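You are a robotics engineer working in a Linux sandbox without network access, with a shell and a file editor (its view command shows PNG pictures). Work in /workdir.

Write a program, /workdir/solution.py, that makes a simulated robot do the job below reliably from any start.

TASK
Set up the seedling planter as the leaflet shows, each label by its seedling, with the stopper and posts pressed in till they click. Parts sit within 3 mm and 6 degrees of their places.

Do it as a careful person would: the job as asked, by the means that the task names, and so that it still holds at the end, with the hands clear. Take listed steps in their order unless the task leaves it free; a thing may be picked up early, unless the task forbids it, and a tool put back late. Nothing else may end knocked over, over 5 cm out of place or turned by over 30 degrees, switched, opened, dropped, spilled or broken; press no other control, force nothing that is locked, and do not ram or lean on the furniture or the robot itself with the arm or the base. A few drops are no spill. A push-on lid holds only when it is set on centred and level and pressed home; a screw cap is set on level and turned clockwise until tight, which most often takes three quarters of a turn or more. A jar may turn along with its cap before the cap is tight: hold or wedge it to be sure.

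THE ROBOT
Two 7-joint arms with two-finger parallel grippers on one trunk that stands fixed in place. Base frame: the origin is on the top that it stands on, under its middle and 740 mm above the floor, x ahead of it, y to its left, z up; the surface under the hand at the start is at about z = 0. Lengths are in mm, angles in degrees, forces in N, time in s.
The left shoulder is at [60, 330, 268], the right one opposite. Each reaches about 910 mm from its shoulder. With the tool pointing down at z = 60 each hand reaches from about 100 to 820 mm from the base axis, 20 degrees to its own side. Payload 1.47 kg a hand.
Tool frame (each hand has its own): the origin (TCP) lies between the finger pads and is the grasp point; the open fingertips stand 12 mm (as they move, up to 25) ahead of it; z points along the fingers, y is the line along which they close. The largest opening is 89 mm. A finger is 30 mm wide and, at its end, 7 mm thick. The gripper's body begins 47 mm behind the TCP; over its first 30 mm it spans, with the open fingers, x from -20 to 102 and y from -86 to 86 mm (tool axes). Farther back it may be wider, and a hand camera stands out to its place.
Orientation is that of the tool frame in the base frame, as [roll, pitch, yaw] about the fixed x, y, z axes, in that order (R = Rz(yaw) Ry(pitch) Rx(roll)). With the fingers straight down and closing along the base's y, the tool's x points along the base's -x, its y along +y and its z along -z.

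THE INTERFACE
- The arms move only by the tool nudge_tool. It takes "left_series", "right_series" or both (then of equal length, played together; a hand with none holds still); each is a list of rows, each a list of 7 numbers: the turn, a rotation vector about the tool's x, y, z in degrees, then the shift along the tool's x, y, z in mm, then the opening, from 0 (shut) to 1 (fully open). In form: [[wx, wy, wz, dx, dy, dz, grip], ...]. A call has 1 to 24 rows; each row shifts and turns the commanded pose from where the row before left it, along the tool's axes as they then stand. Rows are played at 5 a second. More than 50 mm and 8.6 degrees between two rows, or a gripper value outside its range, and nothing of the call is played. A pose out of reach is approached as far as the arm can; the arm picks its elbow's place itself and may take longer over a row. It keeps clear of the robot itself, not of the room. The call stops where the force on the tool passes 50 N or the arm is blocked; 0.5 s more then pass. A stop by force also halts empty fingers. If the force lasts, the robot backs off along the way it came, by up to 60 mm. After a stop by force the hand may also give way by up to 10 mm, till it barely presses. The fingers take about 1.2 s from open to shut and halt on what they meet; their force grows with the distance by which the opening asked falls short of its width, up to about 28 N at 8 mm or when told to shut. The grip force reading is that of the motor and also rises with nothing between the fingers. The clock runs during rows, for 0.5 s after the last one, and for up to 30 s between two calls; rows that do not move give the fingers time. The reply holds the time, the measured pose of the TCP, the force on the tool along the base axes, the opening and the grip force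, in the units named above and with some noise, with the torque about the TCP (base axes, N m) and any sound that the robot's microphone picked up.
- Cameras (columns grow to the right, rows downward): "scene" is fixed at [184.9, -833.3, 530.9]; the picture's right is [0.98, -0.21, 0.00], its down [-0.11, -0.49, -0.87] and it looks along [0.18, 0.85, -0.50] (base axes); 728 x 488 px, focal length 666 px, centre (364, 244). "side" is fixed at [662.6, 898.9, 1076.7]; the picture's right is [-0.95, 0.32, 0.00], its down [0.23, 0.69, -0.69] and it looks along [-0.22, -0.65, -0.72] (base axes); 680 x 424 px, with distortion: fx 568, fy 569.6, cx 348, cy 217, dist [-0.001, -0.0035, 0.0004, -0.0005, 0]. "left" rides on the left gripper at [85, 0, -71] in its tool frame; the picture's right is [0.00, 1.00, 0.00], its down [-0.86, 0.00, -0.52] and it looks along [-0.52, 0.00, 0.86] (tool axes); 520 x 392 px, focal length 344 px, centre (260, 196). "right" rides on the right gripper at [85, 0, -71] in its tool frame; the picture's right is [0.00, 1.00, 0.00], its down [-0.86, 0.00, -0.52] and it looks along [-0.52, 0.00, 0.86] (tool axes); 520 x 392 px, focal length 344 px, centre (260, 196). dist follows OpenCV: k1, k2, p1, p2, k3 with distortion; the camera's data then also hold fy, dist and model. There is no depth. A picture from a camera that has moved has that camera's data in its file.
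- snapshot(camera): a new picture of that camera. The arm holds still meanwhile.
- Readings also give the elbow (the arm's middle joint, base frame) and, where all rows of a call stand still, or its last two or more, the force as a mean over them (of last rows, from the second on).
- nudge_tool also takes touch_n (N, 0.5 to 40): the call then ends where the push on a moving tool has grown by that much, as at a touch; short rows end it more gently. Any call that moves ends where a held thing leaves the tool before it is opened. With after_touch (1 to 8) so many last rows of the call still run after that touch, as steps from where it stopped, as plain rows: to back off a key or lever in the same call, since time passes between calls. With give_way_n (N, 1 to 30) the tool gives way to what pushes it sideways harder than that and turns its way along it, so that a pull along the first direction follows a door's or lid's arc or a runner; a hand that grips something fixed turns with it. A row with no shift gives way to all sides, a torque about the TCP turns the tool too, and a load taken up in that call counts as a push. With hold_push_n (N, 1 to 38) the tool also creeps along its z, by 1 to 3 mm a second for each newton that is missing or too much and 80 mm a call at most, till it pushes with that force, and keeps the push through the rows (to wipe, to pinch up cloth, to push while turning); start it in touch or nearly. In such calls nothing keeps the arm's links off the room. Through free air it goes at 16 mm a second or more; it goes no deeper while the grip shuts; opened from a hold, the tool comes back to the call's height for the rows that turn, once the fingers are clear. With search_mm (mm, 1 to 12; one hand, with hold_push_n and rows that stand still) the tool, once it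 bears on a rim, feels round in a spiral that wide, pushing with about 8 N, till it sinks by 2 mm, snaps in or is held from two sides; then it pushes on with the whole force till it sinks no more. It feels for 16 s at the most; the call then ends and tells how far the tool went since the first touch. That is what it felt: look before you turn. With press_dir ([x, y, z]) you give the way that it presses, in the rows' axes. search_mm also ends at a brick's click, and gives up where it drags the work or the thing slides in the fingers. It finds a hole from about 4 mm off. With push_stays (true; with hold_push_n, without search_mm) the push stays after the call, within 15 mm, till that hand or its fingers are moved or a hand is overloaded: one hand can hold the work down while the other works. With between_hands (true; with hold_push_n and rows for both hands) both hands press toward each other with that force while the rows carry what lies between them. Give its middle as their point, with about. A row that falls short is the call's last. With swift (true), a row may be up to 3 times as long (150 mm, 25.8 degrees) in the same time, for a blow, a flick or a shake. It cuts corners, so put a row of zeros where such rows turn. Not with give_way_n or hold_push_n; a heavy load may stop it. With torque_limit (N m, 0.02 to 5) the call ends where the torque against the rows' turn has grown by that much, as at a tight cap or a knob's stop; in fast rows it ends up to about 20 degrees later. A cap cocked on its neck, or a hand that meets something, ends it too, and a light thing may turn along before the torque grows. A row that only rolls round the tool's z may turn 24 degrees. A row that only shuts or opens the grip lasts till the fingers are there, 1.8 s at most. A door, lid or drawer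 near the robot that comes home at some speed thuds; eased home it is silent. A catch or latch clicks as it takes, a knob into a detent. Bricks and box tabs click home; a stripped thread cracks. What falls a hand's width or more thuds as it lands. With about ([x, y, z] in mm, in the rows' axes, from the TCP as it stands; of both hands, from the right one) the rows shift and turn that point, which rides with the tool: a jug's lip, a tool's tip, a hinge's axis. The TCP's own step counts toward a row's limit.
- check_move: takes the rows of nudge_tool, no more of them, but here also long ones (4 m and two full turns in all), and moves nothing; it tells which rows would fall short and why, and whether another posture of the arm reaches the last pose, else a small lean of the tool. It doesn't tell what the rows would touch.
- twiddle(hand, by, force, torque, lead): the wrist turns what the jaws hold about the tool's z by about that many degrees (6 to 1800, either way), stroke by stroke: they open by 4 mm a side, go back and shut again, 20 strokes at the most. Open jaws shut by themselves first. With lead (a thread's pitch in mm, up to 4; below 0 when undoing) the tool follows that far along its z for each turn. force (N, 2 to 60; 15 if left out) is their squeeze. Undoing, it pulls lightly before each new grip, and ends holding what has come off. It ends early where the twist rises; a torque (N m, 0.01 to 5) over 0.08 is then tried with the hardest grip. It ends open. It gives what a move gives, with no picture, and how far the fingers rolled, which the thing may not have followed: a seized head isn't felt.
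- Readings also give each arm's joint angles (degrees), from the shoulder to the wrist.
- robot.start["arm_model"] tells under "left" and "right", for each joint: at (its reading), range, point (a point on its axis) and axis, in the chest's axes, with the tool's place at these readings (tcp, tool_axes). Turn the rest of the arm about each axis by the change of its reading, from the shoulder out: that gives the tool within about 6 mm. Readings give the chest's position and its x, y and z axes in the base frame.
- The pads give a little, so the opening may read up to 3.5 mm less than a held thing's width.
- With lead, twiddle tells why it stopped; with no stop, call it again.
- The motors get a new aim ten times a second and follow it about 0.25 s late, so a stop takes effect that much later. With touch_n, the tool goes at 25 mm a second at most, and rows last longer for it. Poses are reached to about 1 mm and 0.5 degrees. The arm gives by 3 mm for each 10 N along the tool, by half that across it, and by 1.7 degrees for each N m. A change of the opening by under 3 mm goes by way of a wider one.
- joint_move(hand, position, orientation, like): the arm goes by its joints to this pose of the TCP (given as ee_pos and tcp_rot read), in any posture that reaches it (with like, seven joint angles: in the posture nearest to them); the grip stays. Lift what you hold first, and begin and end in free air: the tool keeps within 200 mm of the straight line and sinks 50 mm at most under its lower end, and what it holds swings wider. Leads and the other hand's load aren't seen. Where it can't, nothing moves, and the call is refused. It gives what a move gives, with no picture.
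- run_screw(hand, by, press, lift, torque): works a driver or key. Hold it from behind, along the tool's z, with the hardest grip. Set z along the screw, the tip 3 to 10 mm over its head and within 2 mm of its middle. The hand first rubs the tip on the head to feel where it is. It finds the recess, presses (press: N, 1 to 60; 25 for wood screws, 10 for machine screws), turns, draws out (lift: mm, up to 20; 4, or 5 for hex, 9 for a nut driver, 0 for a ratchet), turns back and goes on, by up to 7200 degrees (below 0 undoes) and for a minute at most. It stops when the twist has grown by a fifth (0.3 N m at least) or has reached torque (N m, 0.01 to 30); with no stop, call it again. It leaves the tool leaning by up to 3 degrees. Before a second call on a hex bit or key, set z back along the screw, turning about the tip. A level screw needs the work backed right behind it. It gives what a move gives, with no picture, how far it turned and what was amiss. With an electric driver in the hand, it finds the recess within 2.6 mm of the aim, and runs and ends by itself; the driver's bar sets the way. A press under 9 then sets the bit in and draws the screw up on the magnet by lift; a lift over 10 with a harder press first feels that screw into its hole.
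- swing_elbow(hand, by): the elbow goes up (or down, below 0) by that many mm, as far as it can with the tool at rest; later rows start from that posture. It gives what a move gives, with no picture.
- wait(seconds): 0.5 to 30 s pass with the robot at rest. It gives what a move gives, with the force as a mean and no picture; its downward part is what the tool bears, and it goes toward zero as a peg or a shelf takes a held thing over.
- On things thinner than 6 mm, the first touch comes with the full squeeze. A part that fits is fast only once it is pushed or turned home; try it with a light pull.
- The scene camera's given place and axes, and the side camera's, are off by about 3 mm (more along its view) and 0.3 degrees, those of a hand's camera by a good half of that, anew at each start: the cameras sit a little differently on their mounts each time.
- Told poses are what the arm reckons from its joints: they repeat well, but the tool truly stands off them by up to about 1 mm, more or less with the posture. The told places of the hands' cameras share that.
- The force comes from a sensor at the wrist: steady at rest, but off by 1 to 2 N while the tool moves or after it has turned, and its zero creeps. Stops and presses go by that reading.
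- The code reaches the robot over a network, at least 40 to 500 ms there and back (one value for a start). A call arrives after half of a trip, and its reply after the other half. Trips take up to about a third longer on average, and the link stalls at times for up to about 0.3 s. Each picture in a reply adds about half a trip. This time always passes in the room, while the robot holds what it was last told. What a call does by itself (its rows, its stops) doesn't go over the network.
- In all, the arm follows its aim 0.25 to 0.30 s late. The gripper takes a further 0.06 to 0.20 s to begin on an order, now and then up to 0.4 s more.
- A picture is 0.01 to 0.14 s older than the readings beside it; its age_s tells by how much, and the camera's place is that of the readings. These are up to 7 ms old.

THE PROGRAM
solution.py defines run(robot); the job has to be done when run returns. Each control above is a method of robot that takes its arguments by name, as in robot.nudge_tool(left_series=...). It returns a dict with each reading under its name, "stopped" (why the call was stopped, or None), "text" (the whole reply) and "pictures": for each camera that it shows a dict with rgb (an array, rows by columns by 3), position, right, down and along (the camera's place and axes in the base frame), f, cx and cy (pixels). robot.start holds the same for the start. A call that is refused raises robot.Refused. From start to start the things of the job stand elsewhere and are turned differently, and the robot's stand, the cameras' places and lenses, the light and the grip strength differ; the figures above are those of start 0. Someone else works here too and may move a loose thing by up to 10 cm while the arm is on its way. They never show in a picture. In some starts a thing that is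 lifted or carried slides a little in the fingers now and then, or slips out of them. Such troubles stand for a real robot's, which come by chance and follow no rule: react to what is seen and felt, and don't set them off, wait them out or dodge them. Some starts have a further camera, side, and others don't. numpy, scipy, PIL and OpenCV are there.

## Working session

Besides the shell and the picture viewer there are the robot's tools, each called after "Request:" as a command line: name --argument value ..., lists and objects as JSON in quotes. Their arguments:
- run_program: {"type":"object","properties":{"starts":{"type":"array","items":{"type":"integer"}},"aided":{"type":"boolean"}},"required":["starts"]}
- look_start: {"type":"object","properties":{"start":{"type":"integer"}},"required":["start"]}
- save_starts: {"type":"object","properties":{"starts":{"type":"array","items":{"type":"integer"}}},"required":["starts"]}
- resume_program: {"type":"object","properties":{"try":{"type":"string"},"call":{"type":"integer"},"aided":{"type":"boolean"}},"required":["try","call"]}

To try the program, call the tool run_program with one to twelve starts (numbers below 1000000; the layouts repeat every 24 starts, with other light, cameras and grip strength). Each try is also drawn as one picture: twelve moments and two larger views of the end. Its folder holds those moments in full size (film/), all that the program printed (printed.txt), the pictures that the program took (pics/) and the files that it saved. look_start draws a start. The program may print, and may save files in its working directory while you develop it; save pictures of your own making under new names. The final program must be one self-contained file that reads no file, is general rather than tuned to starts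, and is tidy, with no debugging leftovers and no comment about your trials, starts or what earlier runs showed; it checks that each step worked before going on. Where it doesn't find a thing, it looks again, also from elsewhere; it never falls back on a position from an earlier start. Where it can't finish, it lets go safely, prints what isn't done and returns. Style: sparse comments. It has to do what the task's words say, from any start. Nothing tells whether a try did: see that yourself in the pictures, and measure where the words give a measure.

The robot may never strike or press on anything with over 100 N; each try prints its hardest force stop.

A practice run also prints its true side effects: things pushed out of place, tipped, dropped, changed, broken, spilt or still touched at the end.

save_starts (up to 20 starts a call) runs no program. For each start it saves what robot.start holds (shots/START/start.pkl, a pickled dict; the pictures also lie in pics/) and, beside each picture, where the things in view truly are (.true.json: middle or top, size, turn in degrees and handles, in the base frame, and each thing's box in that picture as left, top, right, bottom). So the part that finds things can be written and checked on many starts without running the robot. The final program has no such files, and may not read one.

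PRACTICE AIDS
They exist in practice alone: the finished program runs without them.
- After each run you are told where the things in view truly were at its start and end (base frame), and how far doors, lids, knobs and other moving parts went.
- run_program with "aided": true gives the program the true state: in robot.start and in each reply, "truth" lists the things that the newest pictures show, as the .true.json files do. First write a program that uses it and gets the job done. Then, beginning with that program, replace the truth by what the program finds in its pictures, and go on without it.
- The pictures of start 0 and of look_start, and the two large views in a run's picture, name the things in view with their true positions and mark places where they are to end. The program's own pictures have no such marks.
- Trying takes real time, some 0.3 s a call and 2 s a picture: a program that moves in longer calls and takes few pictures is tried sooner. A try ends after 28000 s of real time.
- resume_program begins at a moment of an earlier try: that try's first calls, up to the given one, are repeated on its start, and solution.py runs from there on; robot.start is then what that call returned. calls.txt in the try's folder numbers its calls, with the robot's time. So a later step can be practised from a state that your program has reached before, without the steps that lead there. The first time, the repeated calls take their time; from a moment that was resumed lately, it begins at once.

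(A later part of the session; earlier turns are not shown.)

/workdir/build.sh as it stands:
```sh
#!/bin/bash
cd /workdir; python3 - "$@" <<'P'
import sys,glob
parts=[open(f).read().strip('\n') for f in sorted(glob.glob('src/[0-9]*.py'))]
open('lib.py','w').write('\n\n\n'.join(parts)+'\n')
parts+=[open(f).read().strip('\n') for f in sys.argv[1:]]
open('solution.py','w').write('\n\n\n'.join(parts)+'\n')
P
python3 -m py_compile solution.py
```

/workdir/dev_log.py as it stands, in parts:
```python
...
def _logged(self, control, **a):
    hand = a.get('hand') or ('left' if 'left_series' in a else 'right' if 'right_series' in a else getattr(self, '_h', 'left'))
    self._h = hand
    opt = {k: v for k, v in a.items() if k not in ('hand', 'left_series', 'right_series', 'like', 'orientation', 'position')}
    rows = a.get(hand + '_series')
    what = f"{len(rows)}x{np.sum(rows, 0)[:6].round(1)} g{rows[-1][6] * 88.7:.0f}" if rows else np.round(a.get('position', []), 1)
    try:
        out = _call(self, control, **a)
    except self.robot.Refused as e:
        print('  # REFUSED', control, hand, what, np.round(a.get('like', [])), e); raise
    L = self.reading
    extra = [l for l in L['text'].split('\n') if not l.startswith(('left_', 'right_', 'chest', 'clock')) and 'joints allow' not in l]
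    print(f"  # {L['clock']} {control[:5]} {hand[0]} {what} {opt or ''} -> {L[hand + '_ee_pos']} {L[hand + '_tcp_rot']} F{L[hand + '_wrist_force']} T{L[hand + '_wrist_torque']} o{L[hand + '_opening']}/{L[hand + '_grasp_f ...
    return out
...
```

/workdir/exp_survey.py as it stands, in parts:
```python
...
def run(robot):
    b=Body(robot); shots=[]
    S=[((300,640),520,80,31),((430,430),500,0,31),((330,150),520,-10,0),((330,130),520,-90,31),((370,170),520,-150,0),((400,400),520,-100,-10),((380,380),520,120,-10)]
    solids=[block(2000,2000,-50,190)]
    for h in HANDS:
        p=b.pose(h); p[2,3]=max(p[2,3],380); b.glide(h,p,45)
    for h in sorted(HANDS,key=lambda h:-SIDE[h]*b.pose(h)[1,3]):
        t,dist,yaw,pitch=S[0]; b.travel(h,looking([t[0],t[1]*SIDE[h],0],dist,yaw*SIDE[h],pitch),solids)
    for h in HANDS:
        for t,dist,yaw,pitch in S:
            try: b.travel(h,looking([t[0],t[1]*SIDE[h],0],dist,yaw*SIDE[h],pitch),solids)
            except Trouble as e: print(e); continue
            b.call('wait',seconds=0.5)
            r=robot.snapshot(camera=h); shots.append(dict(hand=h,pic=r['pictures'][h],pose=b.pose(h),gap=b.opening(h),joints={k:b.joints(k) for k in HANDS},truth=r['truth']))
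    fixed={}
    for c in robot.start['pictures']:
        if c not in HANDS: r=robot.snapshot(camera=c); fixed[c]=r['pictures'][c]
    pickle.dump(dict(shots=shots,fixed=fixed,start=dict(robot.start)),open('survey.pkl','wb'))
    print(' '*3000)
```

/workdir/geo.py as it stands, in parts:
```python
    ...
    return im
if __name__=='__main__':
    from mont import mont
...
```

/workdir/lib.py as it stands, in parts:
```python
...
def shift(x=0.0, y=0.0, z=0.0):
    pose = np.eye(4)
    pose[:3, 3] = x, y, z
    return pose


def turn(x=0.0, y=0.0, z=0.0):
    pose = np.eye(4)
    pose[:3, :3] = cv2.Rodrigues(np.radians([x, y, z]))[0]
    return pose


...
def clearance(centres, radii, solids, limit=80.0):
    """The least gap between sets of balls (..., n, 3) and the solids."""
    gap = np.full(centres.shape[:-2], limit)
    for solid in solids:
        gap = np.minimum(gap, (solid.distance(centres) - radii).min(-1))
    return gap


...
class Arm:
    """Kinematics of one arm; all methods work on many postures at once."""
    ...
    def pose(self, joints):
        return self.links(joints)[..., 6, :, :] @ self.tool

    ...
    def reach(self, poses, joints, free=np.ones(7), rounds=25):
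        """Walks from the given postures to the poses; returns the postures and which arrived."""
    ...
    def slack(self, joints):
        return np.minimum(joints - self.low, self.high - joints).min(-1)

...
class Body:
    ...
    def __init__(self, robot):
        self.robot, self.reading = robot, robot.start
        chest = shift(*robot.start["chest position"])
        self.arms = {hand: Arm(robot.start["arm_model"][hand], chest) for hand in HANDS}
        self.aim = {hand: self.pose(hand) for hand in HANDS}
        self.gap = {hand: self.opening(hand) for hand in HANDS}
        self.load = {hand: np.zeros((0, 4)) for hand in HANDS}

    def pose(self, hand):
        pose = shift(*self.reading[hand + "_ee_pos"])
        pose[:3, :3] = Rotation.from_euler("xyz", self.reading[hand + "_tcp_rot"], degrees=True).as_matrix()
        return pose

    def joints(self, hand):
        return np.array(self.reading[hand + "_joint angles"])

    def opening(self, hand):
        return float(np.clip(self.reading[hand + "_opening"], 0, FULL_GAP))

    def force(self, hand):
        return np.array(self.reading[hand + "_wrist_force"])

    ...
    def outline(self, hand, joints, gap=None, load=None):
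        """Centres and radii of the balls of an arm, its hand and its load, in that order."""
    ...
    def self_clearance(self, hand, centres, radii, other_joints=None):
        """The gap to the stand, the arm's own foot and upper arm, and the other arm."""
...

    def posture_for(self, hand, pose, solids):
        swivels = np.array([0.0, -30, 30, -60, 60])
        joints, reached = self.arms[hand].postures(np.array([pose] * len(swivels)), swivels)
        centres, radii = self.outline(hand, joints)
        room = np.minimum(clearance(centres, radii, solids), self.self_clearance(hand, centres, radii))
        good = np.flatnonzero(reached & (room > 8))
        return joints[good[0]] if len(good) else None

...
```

Request:
run_program --starts '[2,5,7,10,13,16,19,20,21,23]' --aided true

```text
start 2: the program crashed; ended at 2 s after 2 calls; force stops 0; side effects: none; picture: runs/006_start2/film.png
truly, at the start (base frame, mm): planter trough middle [370.0, 109.0, 38.0], turned -87.0 degrees; planter deck middle [371.0, 366.0, 11.0], turned -2.0 degrees; net cup middle [506.0, 116.0, 26.0], turned -162.0 degrees; basil seedling middle [358.0, -236.0, 44.0], turned -128.0 degrees; basil label middle [493.0, -306.0, 26.0], turned -99.0 degrees; net cup middle [99.0, 123.0, 26.0], turned 176.0 degrees; radish seedling middle [346.0, -338.0, 44.0], turned -94.0 degrees; radish label middle [518.0, -148.0, 26.0], turned -99.0 degrees; net cup middle [34.0, -173.0, 26.0], turned 78.0 degrees; squash seedling middle [362.0, -126.0, 44.0], turned 75.0 degrees; squash label middle [505.0, -227.0, 26.0], turned -99.0 degrees; grow light bar middle [230.0, 83.0, 10.0], turned -88.0 degrees; filler stopper middle [153.0, 478.0, 12.0], turned 138.0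 degrees; lamp post middle [298.0, 467.0, 95.0], turned -91.0 degrees; lamp post middle [363.0, 466.0, 95.0], turned -91.0 degrees; label holder middle [505.0, -227.0, 9.0], turned -99.0 degrees
truly, at the end (base frame, mm): planter trough middle [370.0, 109.0, 38.0], turned -87.0 degrees; planter deck middle [371.0, 366.0, 11.0], turned -2.0 degrees; net cup middle [506.0, 116.0, 26.0], turned -162.0 degrees; basil seedling middle [358.0, -236.0, 44.0], turned -128.0 degrees; basil label middle [493.0, -306.0, 26.0], turned -99.0 degrees; net cup middle [99.0, 123.0, 26.0], turned 176.0 degrees; radish seedling middle [346.0, -338.0, 44.0], turned -94.0 degrees; radish label middle [518.0, -148.0, 26.0], turned -99.0 degrees; net cup middle [34.0, -173.0, 26.0], turned 78.0 degrees; squash seedling middle [362.0, -126.0, 44.0], turned 75.0 degrees; squash label middle [505.0, -227.0, 26.0], turned -99.0 degrees; grow light bar middle [230.0, 83.0, 10.0], turned -88.0 degrees; filler stopper middle [153.0, 478.0, 12.0], turned 138.0 degrees; lamp post middle [298.0, 467.0, 95.0], turned -91.0 degrees; lamp post middle [363.0, 466.0, 95.0], turned -91.0 degrees; label holder middle [505.0, -227.0, 9.0], turned -99.0 degrees
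  # 0.8 nudge l 1x[  0.   -0.    0.   -0.   -0.  -38.5] g89  -> [363.6, 145.8, 379.9] [-180.0, 0.0, 180.0] F[-0.1, 0.2, 0.2] T[-0.02, 0.0, -0.01] o88.7/0.0  
  # 2.1 nudge r 3x[  0.    0.    0.    0.    0.  -94.3] g89  -> [426.1, -180.4, 379.9] [179.9, 0.1, -179.9] F[-0.2, 0.0, -0.1] T[-0.01, -0.02, 0.01] o88.7/0.1  
Traceback (most recent call last):
  File "solution.py", line 408, in run
    t,dist,yaw,pitch=S[0]; b.travel(h,looking([t[0],t[1]*SIDE[h],0],dist,yaw*SIDE[h],pitch),solids)
                           ~~~~~~~~^^^^^^^^^^^^^^^^^^^^^^^^^^^^^^^^^^^^^^^^^^^^^^^^^^^^^^^^^^^^^^^^
  File "solution.py", line 363, in travel
    raise Trouble(f"the {hand} hand has no room at {place_of(pose).round()}")
<run_path>.Trouble: the right hand has no room at [ 294. -605.  416.]

start 5: the program crashed; ended at 2 s after 2 calls; force stops 0; side effects: none; picture: runs/006_start5/film.png
truly, at the start (base frame, mm): planter trough middle [357.0, -31.0, 38.0], turned -58.0 degrees; planter deck middle [364.0, 235.0, 11.0], turned -1.0 degrees; net cup middle [395.0, -540.0, 26.0], turned 158.0 degrees; basil seedling middle [391.0, -260.0, 44.0], turned 62.0 degrees; basil label middle [483.0, -465.0, 26.0], turned -100.0 degrees; net cup middle [31.0, -209.0, 26.0], turned 111.0 degrees; radish seedling middle [345.0, -444.0, 44.0], turned -171.0 degrees; radish label middle [512.0, -308.0, 26.0], turned -100.0 degrees; net cup middle [192.0, -467.0, 26.0], turned 167.0 degrees; squash seedling middle [323.0, -324.0, 44.0], turned -84.0 degrees; squash label middle [498.0, -387.0, 26.0], turned -100.0 degrees; grow light bar middle [145.0, -27.0, 10.0], turned 97.0 degrees; filler stopper middle [200.0, 402.0, 12.0], turned 76.0 degrees; lamp post middle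 [375.0, 343.0, 95.0], turned -84.0 degrees; lamp post middle [440.0, 349.0, 95.0], turned -84.0 degrees; label holder middle [498.0, -387.0, 9.0], turned -100.0 degrees
truly, at the end (base frame, mm): planter trough middle [357.0, -31.0, 38.0], turned -58.0 degrees; planter deck middle [364.0, 235.0, 11.0], turned -1.0 degrees; net cup middle [395.0, -540.0, 26.0], turned 158.0 degrees; basil seedling middle [391.0, -260.0, 44.0], turned 62.0 degrees; basil label middle [483.0, -465.0, 26.0], turned -100.0 degrees; net cup middle [31.0, -209.0, 26.0], turned 111.0 degrees; radish seedling middle [345.0, -444.0, 44.0], turned -171.0 degrees; radish label middle [512.0, -308.0, 26.0], turned -100.0 degrees; net cup middle [192.0, -467.0, 26.0], turned 167.0 degrees; squash seedling middle [323.0, -324.0, 44.0], turned -84.0 degrees; squash label middle [498.0, -387.0, 26.0], turned -100.0 degrees; grow light bar middle [145.0, -27.0, 10.0], turned 97.0 degrees; filler stopper middle [200.0, 402.0, 12.0], turned 76.0 degrees; lamp post middle [375.0, 343.0, 95.0], turned -84.0 degrees; lamp post middle [440.0, 349.0, 95.0], turned -84.0 degrees; label holder middle [498.0, -387.0, 9.0], turned -100.0 degrees
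  # 1.1 nudge l 2x[  0.    0.   -0.    0.   -0.  -54.6] g89  -> [387.1, 54.9, 379.4] [-180.0, 0.0, 180.0] F[0.1, -0.3, -0.2] T[0.04, 0.0, 0.0] o88.9/0.1  
  # 2.2 nudge r 2x[ -0.    0.    0.   -0.1  -0.  -48.4] g89  -> [347.9, -304.1, 380.2] [179.9, 0.1, -180.0] F[-0.5, -0.2, 0.3] T[0.04, -0.07, -0.01] o88.9/0.1  
Traceback (most recent call last):
  File "solution.py", line 408, in run
    t,dist,yaw,pitch=S[0]; b.travel(h,looking([t[0],t[1]*SIDE[h],0],dist,yaw*SIDE[h],pitch),solids)
                           ~~~~~~~~^^^^^^^^^^^^^^^^^^^^^^^^^^^^^^^^^^^^^^^^^^^^^^^^^^^^^^^^^^^^^^^^
  File "solution.py", line 363, in travel
    raise Trouble(f"the {hand} hand has no room at {place_of(pose).round()}")
<run_path>.Trouble: the right hand has no room at [ 294. -605.  416.]

start 7: the program crashed; ended at 2 s after 2 calls; force stops 0; side effects: none; picture: runs/006_start7/film.png
truly, at the start (base frame, mm): planter trough middle [409.0, 111.0, 38.0], turned 59.0 degrees; planter deck middle [383.0, 375.0, 11.0], turned 0.0 degrees; net cup middle [70.0, -141.0, 26.0], turned -71.0 degrees; basil seedling middle [229.0, -240.0, 44.0], turned -106.0 degrees; basil label middle [451.0, -290.0, 26.0], turned -96.0 degrees; net cup middle [552.0, -379.0, 26.0], turned 124.0 degrees; radish seedling middle [304.0, -203.0, 44.0], turned 127.0 degrees; radish label middle [467.0, -131.0, 26.0], turned -96.0 degrees; net cup middle [295.0, -367.0, 26.0], turned -35.0 degrees; squash seedling middle [300.0, -112.0, 44.0], turned -61.0 degrees; squash label middle [459.0, -210.0, 26.0], turned -96.0 degrees; grow light bar middle [148.0, 98.0, 10.0], turned -110.0 degrees; filler stopper middle [283.0, 548.0, 12.0], turned -139.0 degrees; lamp post middle [432.0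, 489.0, 95.0], turned -101.0 degrees; lamp post middle [496.0, 477.0, 95.0], turned -101.0 degrees; label holder middle [459.0, -210.0, 9.0], turned -96.0 degrees
truly, at the end (base frame, mm): planter trough middle [409.0, 111.0, 38.0], turned 59.0 degrees; planter deck middle [383.0, 375.0, 11.0], turned 0.0 degrees; net cup middle [70.0, -141.0, 26.0], turned -71.0 degrees; basil seedling middle [229.0, -240.0, 44.0], turned -106.0 degrees; basil label middle [451.0, -290.0, 26.0], turned -96.0 degrees; net cup middle [552.0, -379.0, 26.0], turned 124.0 degrees; radish seedling middle [304.0, -203.0, 44.0], turned 127.0 degrees; radish label middle [467.0, -131.0, 26.0], turned -96.0 degrees; net cup middle [295.0, -367.0, 26.0], turned -35.0 degrees; squash seedling middle [300.0, -112.0, 44.0], turned -61.0 degrees; squash label middle [459.0, -210.0, 26.0], turned -96.0 degrees; grow light bar middle [148.0, 98.0, 10.0], turned -110.0 degrees; filler stopper middle [283.0, 548.0, 12.0], turned -139.0 degrees; lamp post middle [432.0, 489.0, 95.0], turned -101.0 degrees; lamp post middle [496.0, 477.0, 95.0], turned -101.0 degrees; label holder middle [459.0, -210.0, 9.0], turned -96.0 degrees
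  # 1.0 nudge l 2x[ -0.    0.   -0.    0.1   0.1 -51.3] g89  -> [350.4, 174.7, 380.3] [180.0, 0.0, -180.0] F[-0.1, 0.2, 0.0] T[-0.03, -0.01, 0.0] o88.9/0.1  
  # 2.1 nudge r 2x[  0.    0.   -0.    0.   -0.  -64.1] g89  -> [375.1, -111.3, 380.2] [179.9, 0.1, 180.0] F[-0.2, 0.5, -0.1] T[-0.07, -0.03, 0.0] o88.9/0.0  
Traceback (most recent call last):
  File "solution.py", line 408, in run
    t,dist,yaw,pitch=S[0]; b.travel(h,looking([t[0],t[1]*SIDE[h],0],dist,yaw*SIDE[h],pitch),solids)
                           ~~~~~~~~^^^^^^^^^^^^^^^^^^^^^^^^^^^^^^^^^^^^^^^^^^^^^^^^^^^^^^^^^^^^^^^^
  File "solution.py", line 363, in travel
    raise Trouble(f"the {hand} hand has no room at {place_of(pose).round()}")
<run_path>.Trouble: the left hand has no room at [294. 605. 416.]

start 10: the program crashed; ended at 2 s after 2 calls; force stops 0; side effects: none; picture: runs/006_start10/film.png
truly, at the start (base frame, mm): planter trough middle [329.0, 104.0, 38.0], turned 91.0 degrees; planter deck middle [486.0, 59.0, 11.0], turned 94.0 degrees; net cup middle [114.0, 0.0, 26.0], turned 160.0 degrees; basil seedling middle [276.0, -237.0, 44.0], turned 88.0 degrees; basil label middle [438.0, -300.0, 26.0], turned -90.0 degrees; net cup middle [586.0, -144.0, 26.0], turned -40.0 degrees; radish seedling middle [274.0, -378.0, 44.0], turned -97.0 degrees; radish label middle [438.0, -140.0, 26.0], turned -90.0 degrees; net cup middle [206.0, -170.0, 26.0], turned 90.0 degrees; squash seedling middle [355.0, -183.0, 44.0], turned 39.0 degrees; squash label middle [438.0, -220.0, 26.0], turned -90.0 degrees; grow light bar middle [210.0, 70.0, 10.0], turned -87.0 degrees; filler stopper middle [300.0, 535.0, 12.0], turned -4.0 degrees; lamp post middle [202.0, 455.0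, 95.0], turned -101.0 degrees; lamp post middle [265.0, 443.0, 95.0], turned -101.0 degrees; label holder middle [438.0, -220.0, 9.0], turned -90.0 degrees
truly, at the end (base frame, mm): planter trough middle [329.0, 104.0, 38.0], turned 91.0 degrees; planter deck middle [486.0, 59.0, 11.0], turned 94.0 degrees; net cup middle [114.0, 0.0, 26.0], turned 160.0 degrees; basil seedling middle [276.0, -237.0, 44.0], turned 88.0 degrees; basil label middle [438.0, -300.0, 26.0], turned -90.0 degrees; net cup middle [586.0, -144.0, 26.0], turned -40.0 degrees; radish seedling middle [274.0, -378.0, 44.0], turned -97.0 degrees; radish label middle [438.0, -140.0, 26.0], turned -90.0 degrees; net cup middle [206.0, -170.0, 26.0], turned 90.0 degrees; squash seedling middle [355.0, -183.0, 44.0], turned 39.0 degrees; squash label middle [438.0, -220.0, 26.0], turned -90.0 degrees; grow light bar middle [210.0, 70.0, 10.0], turned -87.0 degrees; filler stopper middle [300.0, 535.0, 12.0], turned -4.0 degrees; lamp post middle [202.0, 455.0, 95.0], turned -101.0 degrees; lamp post middle [265.0, 443.0, 95.0], turned -101.0 degrees; label holder middle [438.0, -220.0, 9.0], turned -90.0 degrees
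  # 0.8 nudge l 1x[  0.    0.    0.    0.    0.  -17.9] g89  -> [376.5, 107.3, 379.6] [180.0, 0.0, -179.9] F[0.1, 0.4, -0.2] T[-0.06, 0.0, -0.01] o88.9/0.0  
  # 1.7 nudge r 1x[  0.    0.    0.    0.    0.  -16.2] g89  -> [340.7, -192.4, 379.5] [180.0, 0.0, -179.9] F[0.2, 0.1, 0.0] T[-0.02, 0.03, 0.0] o88.9/0.0  
Traceback (most recent call last):
  File "solution.py", line 408, in run
    t,dist,yaw,pitch=S[0]; b.travel(h,looking([t[0],t[1]*SIDE[h],0],dist,yaw*SIDE[h],pitch),solids)
                           ~~~~~~~~^^^^^^^^^^^^^^^^^^^^^^^^^^^^^^^^^^^^^^^^^^^^^^^^^^^^^^^^^^^^^^^^
  File "solution.py", line 363, in travel
    raise Trouble(f"the {hand} hand has no room at {place_of(pose).round()}")
<run_path>.Trouble: the right hand has no room at [ 294. -605.  416.]

start 13: the program crashed; ended at 3 s after 2 calls; force stops 0; side effects: none; picture: runs/006_start13/film.png
truly, at the start (base frame, mm): planter trough middle [410.0, 13.0, 38.0], turned 100.0 degrees; planter deck middle [428.0, 275.0, 11.0], turned -2.0 degrees; net cup middle [329.0, -311.0, 26.0], turned -20.0 degrees; basil seedling middle [169.0, -315.0, 44.0], turned -24.0 degrees; basil label middle [461.0, -387.0, 26.0], turned -95.0 degrees; net cup middle [169.0, -228.0, 26.0], turned 82.0 degrees; radish seedling middle [345.0, -412.0, 44.0], turned 162.0 degrees; radish label middle [476.0, -227.0, 26.0], turned -95.0 degrees; net cup middle [242.0, -378.0, 26.0], turned -105.0 degrees; squash seedling middle [254.0, -287.0, 44.0], turned 5.0 degrees; squash label middle [468.0, -307.0, 26.0], turned -95.0 degrees; grow light bar middle [145.0, 77.0, 10.0], turned -71.0 degrees; filler stopper middle [263.0, 456.0, 12.0], turned 82.0 degrees; lamp post middle [439.0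, 422.0, 95.0], turned -98.0 degrees; lamp post middle [503.0, 413.0, 95.0], turned -98.0 degrees; leaflet middle [643.0, -118.0, 133.0], turned -97.0 degrees
truly, at the end (base frame, mm): planter trough middle [410.0, 13.0, 38.0], turned 100.0 degrees; planter deck middle [428.0, 275.0, 11.0], turned -2.0 degrees; net cup middle [329.0, -311.0, 26.0], turned -20.0 degrees; basil seedling middle [169.0, -315.0, 44.0], turned -24.0 degrees; basil label middle [461.0, -387.0, 26.0], turned -95.0 degrees; net cup middle [169.0, -228.0, 26.0], turned 82.0 degrees; radish seedling middle [345.0, -412.0, 44.0], turned 162.0 degrees; radish label middle [476.0, -227.0, 26.0], turned -95.0 degrees; net cup middle [242.0, -378.0, 26.0], turned -105.0 degrees; squash seedling middle [254.0, -287.0, 44.0], turned 5.0 degrees; squash label middle [468.0, -307.0, 26.0], turned -95.0 degrees; grow light bar middle [145.0, 77.0, 10.0], turned -71.0 degrees; filler stopper middle [263.0, 456.0, 12.0], turned 82.0 degrees; lamp post middle [439.0, 422.0, 95.0], turned -98.0 degrees; lamp post middle [503.0, 413.0, 95.0], turned -98.0 degrees; leaflet middle [643.0, -118.0, 133.0], turned -97.0 degrees
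  # 1.1 nudge l 2x[ -0.    0.    0.    0.6   0.  -82.3] g89  -> [515.9, 18.4, 379.0] [-179.9, -0.4, 179.6] F[0.2, 0.2, -0.2] T[-0.03, 0.04, 0.0] o89.0/0.2  
  # 2.4 nudge r 2x[ -0.   -0.    0.   -0.2   0.2 -54.6] g89  -> [386.5, -253.4, 380.2] [179.8, 0.1, -179.9] F[0.2, -0.4, -0.2] T[0.05, 0.02, 0.0] o89.0/0.0  
Traceback (most recent call last):
  File "solution.py", line 408, in run
    t,dist,yaw,pitch=S[0]; b.travel(h,looking([t[0],t[1]*SIDE[h],0],dist,yaw*SIDE[h],pitch),solids)
                           ~~~~~~~~^^^^^^^^^^^^^^^^^^^^^^^^^^^^^^^^^^^^^^^^^^^^^^^^^^^^^^^^^^^^^^^^
  File "solution.py", line 363, in travel
    raise Trouble(f"the {hand} hand has no room at {place_of(pose).round()}")
<run_path>.Trouble: the right hand has no room at [ 294. -605.  416.]

start 16: the program crashed; ended at 2 s after 2 calls; force stops 0; side effects: none; picture: runs/006_start16/film.png
truly, at the start (base frame, mm): planter trough middle [332.0, 203.0, 38.0], turned -92.0 degrees; planter deck middle [493.0, 280.0, 11.0], turned -92.0 degrees; net cup middle [258.0, -86.0, 26.0], turned -56.0 degrees; basil seedling middle [343.0, -149.0, 44.0], turned -170.0 degrees; basil label middle [508.0, -102.0, 26.0], turned -104.0 degrees; net cup middle [165.0, -75.0, 26.0], turned -162.0 degrees; radish seedling middle [419.0, -218.0, 44.0], turned 110.0 degrees; radish label middle [547.0, 53.0, 26.0], turned -104.0 degrees; net cup middle [86.0, 105.0, 26.0], turned 108.0 degrees; squash seedling middle [443.0, -81.0, 44.0], turned -69.0 degrees; squash label middle [528.0, -24.0, 26.0], turned -104.0 degrees; grow light bar middle [217.0, 232.0, 10.0], turned 93.0 degrees; filler stopper middle [288.0, 639.0, 12.0], turned -179.0 degrees; lamp post middle [301.0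, 464.0, 95.0], turned -99.0 degrees; lamp post middle [365.0, 454.0, 95.0], turned -99.0 degrees; label holder middle [528.0, -24.0, 9.0], turned -104.0 degrees
truly, at the end (base frame, mm): planter trough middle [332.0, 203.0, 38.0], turned -92.0 degrees; planter deck middle [493.0, 280.0, 11.0], turned -92.0 degrees; net cup middle [258.0, -86.0, 26.0], turned -56.0 degrees; basil seedling middle [343.0, -149.0, 44.0], turned -170.0 degrees; basil label middle [508.0, -102.0, 26.0], turned -104.0 degrees; net cup middle [165.0, -75.0, 26.0], turned -162.0 degrees; radish seedling middle [419.0, -218.0, 44.0], turned 110.0 degrees; radish label middle [547.0, 53.0, 26.0], turned -104.0 degrees; net cup middle [86.0, 105.0, 26.0], turned 108.0 degrees; squash seedling middle [443.0, -81.0, 44.0], turned -69.0 degrees; squash label middle [528.0, -24.0, 26.0], turned -104.0 degrees; grow light bar middle [217.0, 232.0, 10.0], turned 93.0 degrees; filler stopper middle [288.0, 639.0, 12.0], turned -179.0 degrees; lamp post middle [301.0, 464.0, 95.0], turned -99.0 degrees; lamp post middle [365.0, 454.0, 95.0], turned -99.0 degrees; label holder middle [528.0, -24.0, 9.0], turned -104.0 degrees
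  # 0.8 nudge l 1x[  0.  -0.  -0.   0.   0. -20.] g89  -> [376.0, 269.7, 379.9] [-179.9, 0.0, 180.0] F[0.0, -0.1, -0.4] T[0.02, -0.01, 0.0] o88.7/0.0  
  # 2.1 nudge r 2x[  0.    0.   -0.    0.    0.1 -67.5] g89  -> [462.5, -21.5, 380.7] [179.9, 0.1, 180.0] F[0.2, 0.0, -0.2] T[0.0, 0.02, 0.0] o88.7/0.0  
Traceback (most recent call last):
  File "solution.py", line 408, in run
    t,dist,yaw,pitch=S[0]; b.travel(h,looking([t[0],t[1]*SIDE[h],0],dist,yaw*SIDE[h],pitch),solids)
                           ~~~~~~~~^^^^^^^^^^^^^^^^^^^^^^^^^^^^^^^^^^^^^^^^^^^^^^^^^^^^^^^^^^^^^^^^
  File "solution.py", line 363, in travel
    raise Trouble(f"the {hand} hand has no room at {place_of(pose).round()}")
<run_path>.Trouble: the left hand has no room at [294. 605. 416.]

start 19: the program crashed; ended at 3 s after 2 calls; force stops 0; side effects: none; picture: runs/006_start19/film.png
truly, at the start (base frame, mm): planter trough middle [311.0, -156.0, 38.0], turned -84.0 degrees; planter deck middle [258.0, 135.0, 11.0], turned 179.0 degrees; net cup middle [102.0, -453.0, 26.0], turned 48.0 degrees; basil seedling middle [200.0, -462.0, 44.0], turned 10.0 degrees; basil label middle [445.0, -536.0, 26.0], turned -92.0 degrees; net cup middle [97.0, -592.0, 26.0], turned 32.0 degrees; radish seedling middle [254.0, -563.0, 44.0], turned -159.0 degrees; radish label middle [449.0, -376.0, 26.0], turned -92.0 degrees; net cup middle [357.0, -557.0, 26.0], turned -60.0 degrees; squash seedling middle [323.0, -375.0, 44.0], turned -108.0 degrees; squash label middle [447.0, -456.0, 26.0], turned -92.0 degrees; grow light bar middle [165.0, -155.0, 10.0], turned -83.0 degrees; filler stopper middle [256.0, 318.0, 12.0], turned -54.0 degrees; lamp post middle [267.0, 234.0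, 95.0], turned -90.0 degrees; lamp post middle [332.0, 233.0, 95.0], turned -90.0 degrees; leaflet middle [593.0, -90.0, 133.0], turned -100.0 degrees
truly, at the end (base frame, mm): planter trough middle [311.0, -156.0, 38.0], turned -84.0 degrees; planter deck middle [258.0, 135.0, 11.0], turned 179.0 degrees; net cup middle [102.0, -453.0, 26.0], turned 48.0 degrees; basil seedling middle [200.0, -462.0, 44.0], turned 10.0 degrees; basil label middle [445.0, -536.0, 26.0], turned -92.0 degrees; net cup middle [97.0, -592.0, 26.0], turned 32.0 degrees; radish seedling middle [254.0, -563.0, 44.0], turned -159.0 degrees; radish label middle [449.0, -376.0, 26.0], turned -92.0 degrees; net cup middle [357.0, -557.0, 26.0], turned -60.0 degrees; squash seedling middle [323.0, -375.0, 44.0], turned -108.0 degrees; squash label middle [447.0, -456.0, 26.0], turned -92.0 degrees; grow light bar middle [165.0, -155.0, 10.0], turned -83.0 degrees; filler stopper middle [256.0, 318.0, 12.0], turned -54.0 degrees; lamp post middle [267.0, 234.0, 95.0], turned -90.0 degrees; lamp post middle [332.0, 233.0, 95.0], turned -90.0 degrees; leaflet middle [593.0, -90.0, 133.0], turned -100.0 degrees
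  # 1.5 nudge l 3x[   0.     0.    -0.     0.    -0.  -109.8] g89  -> [462.1, -15.9, 380.0] [-180.0, 0.0, 180.0] F[0.1, 0.0, 0.1] T[0.0, 0.02, 0.0] o88.8/0.1  
  # 2.8 nudge r 2x[  0.   -0.    0.    0.3   0.1 -80.6] g89  -> [68.3, -730.2, 380.1] [-179.9, 0.0, -179.9] F[-0.1, -0.2, 0.0] T[0.04, -0.01, 0.0] o88.8/0.1  
Traceback (most recent call last):
  File "solution.py", line 408, in run
    t,dist,yaw,pitch=S[0]; b.travel(h,looking([t[0],t[1]*SIDE[h],0],dist,yaw*SIDE[h],pitch),solids)
                           ~~~~~~~~^^^^^^^^^^^^^^^^^^^^^^^^^^^^^^^^^^^^^^^^^^^^^^^^^^^^^^^^^^^^^^^^
  File "solution.py", line 363, in travel
    raise Trouble(f"the {hand} hand has no room at {place_of(pose).round()}")
<run_path>.Trouble: the right hand has no room at [ 294. -605.  416.]

start 20: the program crashed; ended at 2 s after 2 calls; force stops 0; side effects: none; picture: runs/006_start20/film.png
truly, at the start (base frame, mm): planter trough middle [292.0, 279.0, 38.0], turned -85.0 degrees; planter deck middle [465.0, 428.0, 11.0], turned 86.0 degrees; net cup middle [141.0, 126.0, 26.0], turned -93.0 degrees; basil seedling middle [345.0, -85.0, 44.0], turned -101.0 degrees; basil label middle [429.0, -55.0, 26.0], turned -110.0 degrees; net cup middle [334.0, -275.0, 26.0], turned 40.0 degrees; radish seedling middle [256.0, -91.0, 44.0], turned 147.0 degrees; radish label middle [484.0, 95.0, 26.0], turned -110.0 degrees; net cup middle [169.0, -184.0, 26.0], turned 80.0 degrees; squash seedling middle [355.0, 37.0, 44.0], turned 67.0 degrees; squash label middle [457.0, 20.0, 26.0], turned -110.0 degrees; grow light bar middle [66.0, 574.0, 10.0], turned 59.0 degrees; filler stopper middle [242.0, 713.0, 12.0], turned 103.0 degrees; lamp post middle [299.0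, 639.0, 95.0], turned -88.0 degrees; lamp post middle [364.0, 641.0, 95.0], turned -88.0 degrees; label holder middle [457.0, 20.0, 9.0], turned -110.0 degrees
truly, at the end (base frame, mm): planter trough middle [292.0, 279.0, 38.0], turned -85.0 degrees; planter deck middle [465.0, 428.0, 11.0], turned 86.0 degrees; net cup middle [141.0, 126.0, 26.0], turned -93.0 degrees; basil seedling middle [345.0, -85.0, 44.0], turned -101.0 degrees; basil label middle [429.0, -55.0, 26.0], turned -110.0 degrees; net cup middle [334.0, -275.0, 26.0], turned 40.0 degrees; radish seedling middle [256.0, -91.0, 44.0], turned 147.0 degrees; radish label middle [484.0, 95.0, 26.0], turned -110.0 degrees; net cup middle [169.0, -184.0, 26.0], turned 80.0 degrees; squash seedling middle [355.0, 37.0, 44.0], turned 67.0 degrees; squash label middle [457.0, 20.0, 26.0], turned -110.0 degrees; grow light bar middle [66.0, 574.0, 10.0], turned 59.0 degrees; filler stopper middle [242.0, 713.0, 12.0], turned 103.0 degrees; lamp post middle [299.0, 639.0, 95.0], turned -88.0 degrees; lamp post middle [364.0, 641.0, 95.0], turned -88.0 degrees; label holder middle [457.0, 20.0, 9.0], turned -110.0 degrees
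  # 1.0 nudge l 1x[ 0.   0.   0.   0.   0.  -8.1] g89  -> [354.1, 545.1, 379.2] [180.0, 0.0, -180.0] F[0.1, 0.0, -0.2] T[0.0, 0.03, 0.0] o88.8/0.2  
  # 2.2 nudge r 1x[  0.  -0.   0.   0.  -0. -45.] g89  -> [385.4, 67.8, 380.9] [179.9, 0.1, -180.0] F[0.1, 0.0, 0.3] T[-0.01, 0.02, 0.0] o88.8/0.0  
Traceback (most recent call last):
  File "solution.py", line 408, in run
    t,dist,yaw,pitch=S[0]; b.travel(h,looking([t[0],t[1]*SIDE[h],0],dist,yaw*SIDE[h],pitch),solids)
                           ~~~~~~~~^^^^^^^^^^^^^^^^^^^^^^^^^^^^^^^^^^^^^^^^^^^^^^^^^^^^^^^^^^^^^^^^
  File "solution.py", line 363, in travel
    raise Trouble(f"the {hand} hand has no room at {place_of(pose).round()}")
<run_path>.Trouble: the left hand has no room at [294. 605. 416.]

start 21: the program crashed; ended at 2 s after 2 calls; force stops 0; side effects: none; picture: runs/006_start21/film.png
truly, at the start (base frame, mm): planter trough middle [290.0, -67.0, 38.0], turned 96.0 degrees; planter deck middle [438.0, 25.0, 11.0], turned 89.0 degrees; net cup middle [416.0, -230.0, 26.0], turned -67.0 degrees; basil seedling middle [162.0, -260.0, 44.0], turned 42.0 degrees; basil label middle [415.0, -512.0, 26.0], turned -107.0 degrees; net cup middle [61.0, -132.0, 26.0], turned -50.0 degrees; radish seedling middle [232.0, -469.0, 44.0], turned 6.0 degrees; radish label middle [462.0, -359.0, 26.0], turned -107.0 degrees; net cup middle [121.0, -484.0, 26.0], turned 151.0 degrees; squash seedling middle [162.0, -189.0, 44.0], turned -86.0 degrees; squash label middle [438.0, -436.0, 26.0], turned -107.0 degrees; grow light bar middle [174.0, 49.0, 10.0], turned 91.0 degrees; filler stopper middle [175.0, 331.0, 12.0], turned -2.0 degrees; lamp post middle [319.0, 272.0, 95.0], turned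 -122.0 degrees; lamp post middle [374.0, 238.0, 95.0], turned -122.0 degrees; leaflet middle [635.0, -227.0, 133.0], turned -83.0 degrees
truly, at the end (base frame, mm): planter trough middle [290.0, -67.0, 38.0], turned 96.0 degrees; planter deck middle [438.0, 25.0, 11.0], turned 89.0 degrees; net cup middle [416.0, -230.0, 26.0], turned -67.0 degrees; basil seedling middle [162.0, -260.0, 44.0], turned 42.0 degrees; basil label middle [415.0, -512.0, 26.0], turned -107.0 degrees; net cup middle [61.0, -132.0, 26.0], turned -50.0 degrees; radish seedling middle [232.0, -469.0, 44.0], turned 6.0 degrees; radish label middle [462.0, -359.0, 26.0], turned -107.0 degrees; net cup middle [121.0, -484.0, 26.0], turned 151.0 degrees; squash seedling middle [162.0, -189.0, 44.0], turned -86.0 degrees; squash label middle [438.0, -436.0, 26.0], turned -107.0 degrees; grow light bar middle [174.0, 49.0, 10.0], turned 91.0 degrees; filler stopper middle [175.0, 331.0, 12.0], turned -2.0 degrees; lamp post middle [319.0, 272.0, 95.0], turned -122.0 degrees; lamp post middle [374.0, 238.0, 95.0], turned -122.0 degrees; leaflet middle [635.0, -227.0, 133.0], turned -83.0 degrees
  # 1.0 nudge l 2x[  0.    0.   -0.    0.   -0.  -74.1] g89  -> [388.1, -47.6, 378.8] [-180.0, 0.0, 180.0] F[-0.4, -0.1, -0.5] T[0.02, -0.08, -0.02] o88.9/0.0  
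  # 2.1 nudge r 2x[  0.1  -0.   -0.    0.    0.2 -74.1] g89  -> [549.2, -330.3, 379.6] [179.8, 0.1, 180.0] F[-0.2, -0.1, -0.3] T[0.0, -0.03, 0.0] o88.9/0.1  
Traceback (most recent call last):
  File "solution.py", line 408, in run
    t,dist,yaw,pitch=S[0]; b.travel(h,looking([t[0],t[1]*SIDE[h],0],dist,yaw*SIDE[h],pitch),solids)
                           ~~~~~~~~^^^^^^^^^^^^^^^^^^^^^^^^^^^^^^^^^^^^^^^^^^^^^^^^^^^^^^^^^^^^^^^^
  File "solution.py", line 363, in travel
    raise Trouble(f"the {hand} hand has no room at {place_of(pose).round()}")
<run_path>.Trouble: the right hand has no room at [ 294. -605.  416.]

start 23: the program crashed; ended at 2 s after 2 calls; force stops 0; side effects: none; picture: runs/006_start23/film.png
truly, at the start (base frame, mm): planter trough middle [191.0, -90.0, 38.0], turned -78.0 degrees; planter deck middle [401.0, 173.0, 11.0], turned 1.0 degrees; net cup middle [104.0, -496.0, 26.0], turned 79.0 degrees; basil seedling middle [283.0, -417.0, 44.0], turned 59.0 degrees; basil label middle [428.0, -491.0, 26.0], turned -91.0 degrees; net cup middle [338.0, -103.0, 26.0], turned -4.0 degrees; radish seedling middle [465.0, -596.0, 44.0], turned 164.0 degrees; radish label middle [433.0, -331.0, 26.0], turned -91.0 degrees; net cup middle [523.0, -437.0, 26.0], turned -67.0 degrees; squash seedling middle [346.0, -395.0, 44.0], turned 148.0 degrees; squash label middle [431.0, -411.0, 26.0], turned -91.0 degrees; grow light bar middle [454.0, -108.0, 10.0], turned -102.0 degrees; filler stopper middle [210.0, 279.0, 12.0], turned -34.0 degrees; lamp post middle [373.0, 311.0, 95.0], turned -84.0 degrees; lamp post middle [438.0, 318.0, 95.0], turned -84.0 degrees; leaflet middle [666.0, -163.0, 133.0], turned -90.0 degrees
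truly, at the end (base frame, mm): planter trough middle [191.0, -90.0, 38.0], turned -78.0 degrees; planter deck middle [401.0, 173.0, 11.0], turned 1.0 degrees; net cup middle [104.0, -496.0, 26.0], turned 79.0 degrees; basil seedling middle [283.0, -417.0, 44.0], turned 59.0 degrees; basil label middle [428.0, -491.0, 26.0], turned -91.0 degrees; net cup middle [338.0, -103.0, 26.0], turned -4.0 degrees; radish seedling middle [465.0, -596.0, 44.0], turned 164.0 degrees; radish label middle [433.0, -331.0, 26.0], turned -91.0 degrees; net cup middle [523.0, -437.0, 26.0], turned -67.0 degrees; squash seedling middle [346.0, -395.0, 44.0], turned 148.0 degrees; squash label middle [431.0, -411.0, 26.0], turned -91.0 degrees; grow light bar middle [454.0, -108.0, 10.0], turned -102.0 degrees; filler stopper middle [210.0, 279.0, 12.0], turned -34.0 degrees; lamp post middle [373.0, 311.0, 95.0], turned -84.0 degrees; lamp post middle [438.0, 318.0, 95.0], turned -84.0 degrees; label holder middle [431.0, -411.0, 9.0], turned -91.0 degrees
  # 1.2 nudge l 2x[  0.   -0.    0.   -0.   -0.  -59.7] g89  -> [385.4, -69.7, 379.2] [-180.0, 0.0, -179.9] F[0.1, 0.1, -0.6] T[-0.01, 0.01, 0.0] o88.8/0.2  
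  # 2.3 nudge r 1x[ 0.  -0.   0.   0.  -0.  -7.5] g89  -> [350.9, -472.5, 380.0] [-180.0, 0.1, -180.0] F[0.0, 0.1, 0.1] T[-0.02, 0.01, 0.01] o88.8/0.1  
Traceback (most recent call last):
  File "solution.py", line 408, in run
    t,dist,yaw,pitch=S[0]; b.travel(h,looking([t[0],t[1]*SIDE[h],0],dist,yaw*SIDE[h],pitch),solids)
                           ~~~~~~~~^^^^^^^^^^^^^^^^^^^^^^^^^^^^^^^^^^^^^^^^^^^^^^^^^^^^^^^^^^^^^^^^
  File "solution.py", line 363, in travel
    raise Trouble(f"the {hand} hand has no room at {place_of(pose).round()}")
<run_path>.Trouble: the right hand has no room at [ 294. -605.  416.]
```

```bash
cd /workdir; ls runs; cut -c1-230 runs/*_start19/printed.txt | head -24; grep -h -v '^  # [0-9]' runs/0{06,07,08,09,1?}*/printed.txt | cut -c1-200 | grep . | grep -v '^ *$'
```

```text
003_start0
004_start0
005_start0
006_start10
006_start13
006_start16
006_start19
006_start2
006_start20
006_start21
006_start23
006_start5
006_start7
  # 1.5 nudge l 3x[   0.     0.    -0.     0.    -0.  -109.8] g89  -> [462.1, -15.9, 380.0] [-180.0, 0.0, 180.0] F[0.1, 0.0, 0.1] T[0.0, 0.02, 0.0] o88.8/0.1  
  # 2.8 nudge r 2x[  0.   -0.    0.    0.3   0.1 -80.6] g89  -> [68.3, -730.2, 380.1] [-179.9, 0.0, -179.9] F[-0.1, -0.2, 0.0] T[0.04, -0.01, 0.0] o88.8/0.1  
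Traceback (most recent call last):
  File "solution.py", line 408, in run
    t,dist,yaw,pitch=S[0]; b.travel(h,looking([t[0],t[1]*SIDE[h],0],dist,yaw*SIDE[h],pitch),solids)
                           ~~~~~~~~^^^^^^^^^^^^^^^^^^^^^^^^^^^^^^^^^^^^^^^^^^^^^^^^^^^^^^^^^^^^^^^^
  File "solution.py", line 363, in travel
    raise Trouble(f"the {hand} hand has no room at {place_of(pose).round()}")
<run_path>.Trouble: the right hand has no room at [ 294. -605.  416.]
Traceback (most recent call last):
  File "solution.py", line 408, in run
    t,dist,yaw,pitch=S[0]; b.travel(h,looking([t[0],t[1]*SIDE[h],0],dist,yaw*SIDE[h],pitch),solids)
                           ~~~~~~~~^^^^^^^^^^^^^^^^^^^^^^^^^^^^^^^^^^^^^^^^^^^^^^^^^^^^^^^^^^^^^^^^
  File "solution.py", line 363, in travel
    raise Trouble(f"the {hand} hand has no room at {place_of(pose).round()}")
<run_path>.Trouble: the right hand has no room at [ 294. -605.  416.]
Traceback (most recent call last):
  File "solution.py", line 408, in run
    t,dist,yaw,pitch=S[0]; b.travel(h,looking([t[0],t[1]*SIDE[h],0],dist,yaw*SIDE[h],pitch),solids)
                           ~~~~~~~~^^^^^^^^^^^^^^^^^^^^^^^^^^^^^^^^^^^^^^^^^^^^^^^^^^^^^^^^^^^^^^^^
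  File "solution.py", line 363, in travel
    raise Trouble(f"the {hand} hand has no room at {place_of(pose).round()}")
<run_path>.Trouble: the right hand has no room at [ 294. -605.  416.]
Traceback (most recent call last):
  File "solution.py", line 408, in run
    t,dist,yaw,pitch=S[0]; b.travel(h,looking([t[0],t[1]*SIDE[h],0],dist,yaw*SIDE[h],pitch),solids)
                           ~~~~~~~~^^^^^^^^^^^^^^^^^^^^^^^^^^^^^^^^^^^^^^^^^^^^^^^^^^^^^^^^^^^^^^^^
  File "solution.py", line 363, in travel
    raise Trouble(f"the {hand} hand has no room at {place_of(pose).round()}")
<run_path>.Trouble: the left hand has no room at [294. 605. 416.]
Traceback (most recent call last):
  File "solution.py", line 408, in run
    t,dist,yaw,pitch=S[0]; b.travel(h,looking([t[0],t[1]*SIDE[h],0],dist,yaw*SIDE[h],pitch),solids)
                           ~~~~~~~~^^^^^^^^^^^^^^^^^^^^^^^^^^^^^^^^^^^^^^^^^^^^^^^^^^^^^^^^^^^^^^^^
  File "solution.py", line 363, in travel
    raise Trouble(f"the {hand} hand has no room at {place_of(pose).round()}")
<run_path>.Trouble: the right hand has no room at [ 294. -605.  416.]
Traceback (most recent call last):
  File "solution.py", line 408, in run
    t,dist,yaw,pitch=S[0]; b.travel(h,looking([t[0],t[1]*SIDE[h],0],dist,yaw*SIDE[h],pitch),solids)
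                           ~~~~~~~~^^^^^^^^^^^^^^^^^^^^^^^^^^^^^^^^^^^^^^^^^^^^^^^^^^^^^^^^^^^^^^^^
  File "solution.py", line 363, in travel
    raise Trouble(f"the {hand} hand has no room at {place_of(pose).round()}")
<run_path>.Trouble: the right hand has no room at [ 294. -605.  416.]
Traceback (most recent call last):
  File "solution.py", line 408, in run
    t,dist,yaw,pitch=S[0]; b.travel(h,looking([t[0],t[1]*SIDE[h],0],dist,yaw*SIDE[h],pitch),solids)
                           ~~~~~~~~^^^^^^^^^^^^^^^^^^^^^^^^^^^^^^^^^^^^^^^^^^^^^^^^^^^^^^^^^^^^^^^^
  File "solution.py", line 363, in travel
    raise Trouble(f"the {hand} hand has no room at {place_of(pose).round()}")
<run_path>.Trouble: the left hand has no room at [294. 605. 416.]
Traceback (most recent call last):
  File "solution.py", line 408, in run
    t,dist,yaw,pitch=S[0]; b.travel(h,looking([t[0],t[1]*SIDE[h],0],dist,yaw*SIDE[h],pitch),solids)
                           ~~~~~~~~^^^^^^^^^^^^^^^^^^^^^^^^^^^^^^^^^^^^^^^^^^^^^^^^^^^^^^^^^^^^^^^^
  File "solution.py", line 363, in travel
    raise Trouble(f"the {hand} hand has no room at {place_of(pose).round()}")
<run_path>.Trouble: the right hand has no room at [ 294. -605.  416.]
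Traceback (most recent call last):
  File "solution.py", line 408, in run
    t,dist,yaw,pitch=S[0]; b.travel(h,looking([t[0],t[1]*SIDE[h],0],dist,yaw*SIDE[h],pitch),solids)
                           ~~~~~~~~^^^^^^^^^^^^^^^^^^^^^^^^^^^^^^^^^^^^^^^^^^^^^^^^^^^^^^^^^^^^^^^^
  File "solution.py", line 363, in travel
    raise Trouble(f"the {hand} hand has no room at {place_of(pose).round()}")
<run_path>.Trouble: the right hand has no room at [ 294. -605.  416.]
Traceback (most recent call last):
  File "solution.py", line 408, in run
    t,dist,yaw,pitch=S[0]; b.travel(h,looking([t[0],t[1]*SIDE[h],0],dist,yaw*SIDE[h],pitch),solids)
                           ~~~~~~~~^^^^^^^^^^^^^^^^^^^^^^^^^^^^^^^^^^^^^^^^^^^^^^^^^^^^^^^^^^^^^^^^
  File "solution.py", line 363, in travel
    raise Trouble(f"the {hand} hand has no room at {place_of(pose).round()}")
<run_path>.Trouble: the right hand has no room at [ 294. -605.  416.]
Traceback (most recent call last):
  File "solution.py", line 408, in run
    t,dist,yaw,pitch=S[0]; b.travel(h,looking([t[0],t[1]*SIDE[h],0],dist,yaw*SIDE[h],pitch),solids)
                           ~~~~~~~~^^^^^^^^^^^^^^^^^^^^^^^^^^^^^^^^^^^^^^^^^^^^^^^^^^^^^^^^^^^^^^^^
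  File "solution.py", line 363, in travel
    raise Trouble(f"the {hand} hand has no room at {place_of(pose).round()}")
<run_path>.Trouble: the left hand has no room at [294. 605. 416.]grep: runs/007*/printed.txt: No such file or directory
grep: runs/008*/printed.txt: No such file or directory
grep: runs/009*/printed.txt: No such file or directory
grep: runs/01?*/printed.txt: No such file or directory
```

```bash
cd /workdir
python3 - <<'E'
import re
s=open('src/20_motion.py').read()
s=s.replace('''    def posture_for(self''','''    def room(self, hand, joints, solids, gap=None, load=None):
        """For each posture, the gap to the solids and the gap to the robot itself."""
        centres, radii = self.outline(hand, joints, gap, load)
        return clearance(centres[..., 2:, :], radii[2:], solids), self.self_clearance(hand, centres, radii)

    def posture_for(self''')
s=s.replace('''        centres, radii = self.outline(hand, joints)
        room = np.minimum(clearance(centres, radii, solids), self.self_clearance(hand, centres, radii))
        good = np.flatnonzero(reached & (room > 8))''','''        good = np.flatnonzero(reached & (np.minimum(*self.room(hand, joints, solids)) > 8))''')
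s=s.replace('''            centres, radii = self.outline(hand, joints)
            return np.minimum(clearance(centres, radii, solids), self.self_clearance(hand, centres, radii) + 10)
''','''            to_things, to_itself = self.room(hand, joints, solids)
            return np.minimum(to_things, to_itself + 10)
''')
open('src/20_motion.py','w').write(s)
E
cat > mock.py <<'E'
import pickle,numpy as np,importlib,sys
from scipy.spatial.transform import Rotation
import lib
class Mock:
    class Refused(Exception): pass
    def __init__(s,n):
        s.start=pickle.load(open(f'/workdir/shots/{n}/start.pkl','rb')); s.t=0
        s.A={h:lib.Arm(s.start['arm_model'][h],lib.shift(*s.start['chest position'])) for h in lib.HANDS}
        s.q={h:np.array(s.start[h+'_joint angles']) for h in lib.HANDS}; s.o={h:88.7 for h in lib.HANDS}
    def reply(s,stopped=None):
        s.t+=1; d={'stopped':stopped,'text':'','clock':s.t,'pictures':{},'truth':[]}
        for h in lib.HANDS:
            T=s.A[h].pose(s.q[h]); d.update({h+'_ee_pos':T[:3,3].round(1).tolist(),h+'_tcp_rot':Rotation.from_matrix(T[:3,:3]).as_euler('xyz',degrees=True).round(1).tolist(),h+'_joint angles':s.q[h].tolist(),h+'_opening':s.o[h],h+'_grasp_force':0,h+'_wrist_force':[0,0,0],h+'_wrist_torque':[0,0,0]})
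        return d
    def wait(s,seconds): return s.reply()
    def snapshot(s,camera): return {'pictures':{camera:s.start['pictures'][camera]},'truth':[]}
    def joint_move(s,hand,position,orientation,like):
        T=lib.shift(*position); T[:3,:3]=Rotation.from_euler('xyz',orientation,degrees=True).as_matrix()
        q,ok=s.A[hand].reach(T[None],[like])
        if not ok[0]: raise s.Refused('no')
        s.q[hand]=q[0]; return s.reply()
    def nudge_tool(s,left_series=None,right_series=None,**kw):
        for h,rows in(('left',left_series),('right',right_series)):
            T=s.A[h].pose(s.q[h])
            for r in rows or []:
                assert np.linalg.norm(r[:3])<8.6 and np.linalg.norm(r[3:6])<50 and 0<=r[6]<=1
                T=T@lib.shift(*r[3:6])@lib.turn(*r[:3]); q,ok=s.A[h].reach(T[None],[s.q[h]]); s.q[h]=q[0]; s.o[h]=r[6]*88.7
                if not ok[0] or s.A[h].slack(q[0])<0: print('MOCK: falls short',h,T[:3,3].round(),q[0].round())
        return s.reply()
if __name__=='__main__':
    import runpy,os; f=runpy.run_path('solution.py')['run']; os.makedirs('/tmp/m',exist_ok=True); os.chdir('/tmp/m')
    for n in sys.argv[1:]: print('START',n); f(Mock(int(n)))
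E
./build.sh dev_log.py exp_survey.py; time python3 mock.py $(seq 0 23) | grep -v '^  # [0-9]' | grep -v '^ *$' | tr '\n' ';' | cut -c1-1500
```

```text
START 0;START 1;START 2;START 3;START 4;START 5;START 6;START 7;START 8;START 9;START 10;START 11;START 12;START 13;START 14;START 15;START 16;START 17;START 18;START 19;START 20;START 21;START 22;START 23;
real	0m7.563s
user	0m7.237s
sys	0m0.360s
```

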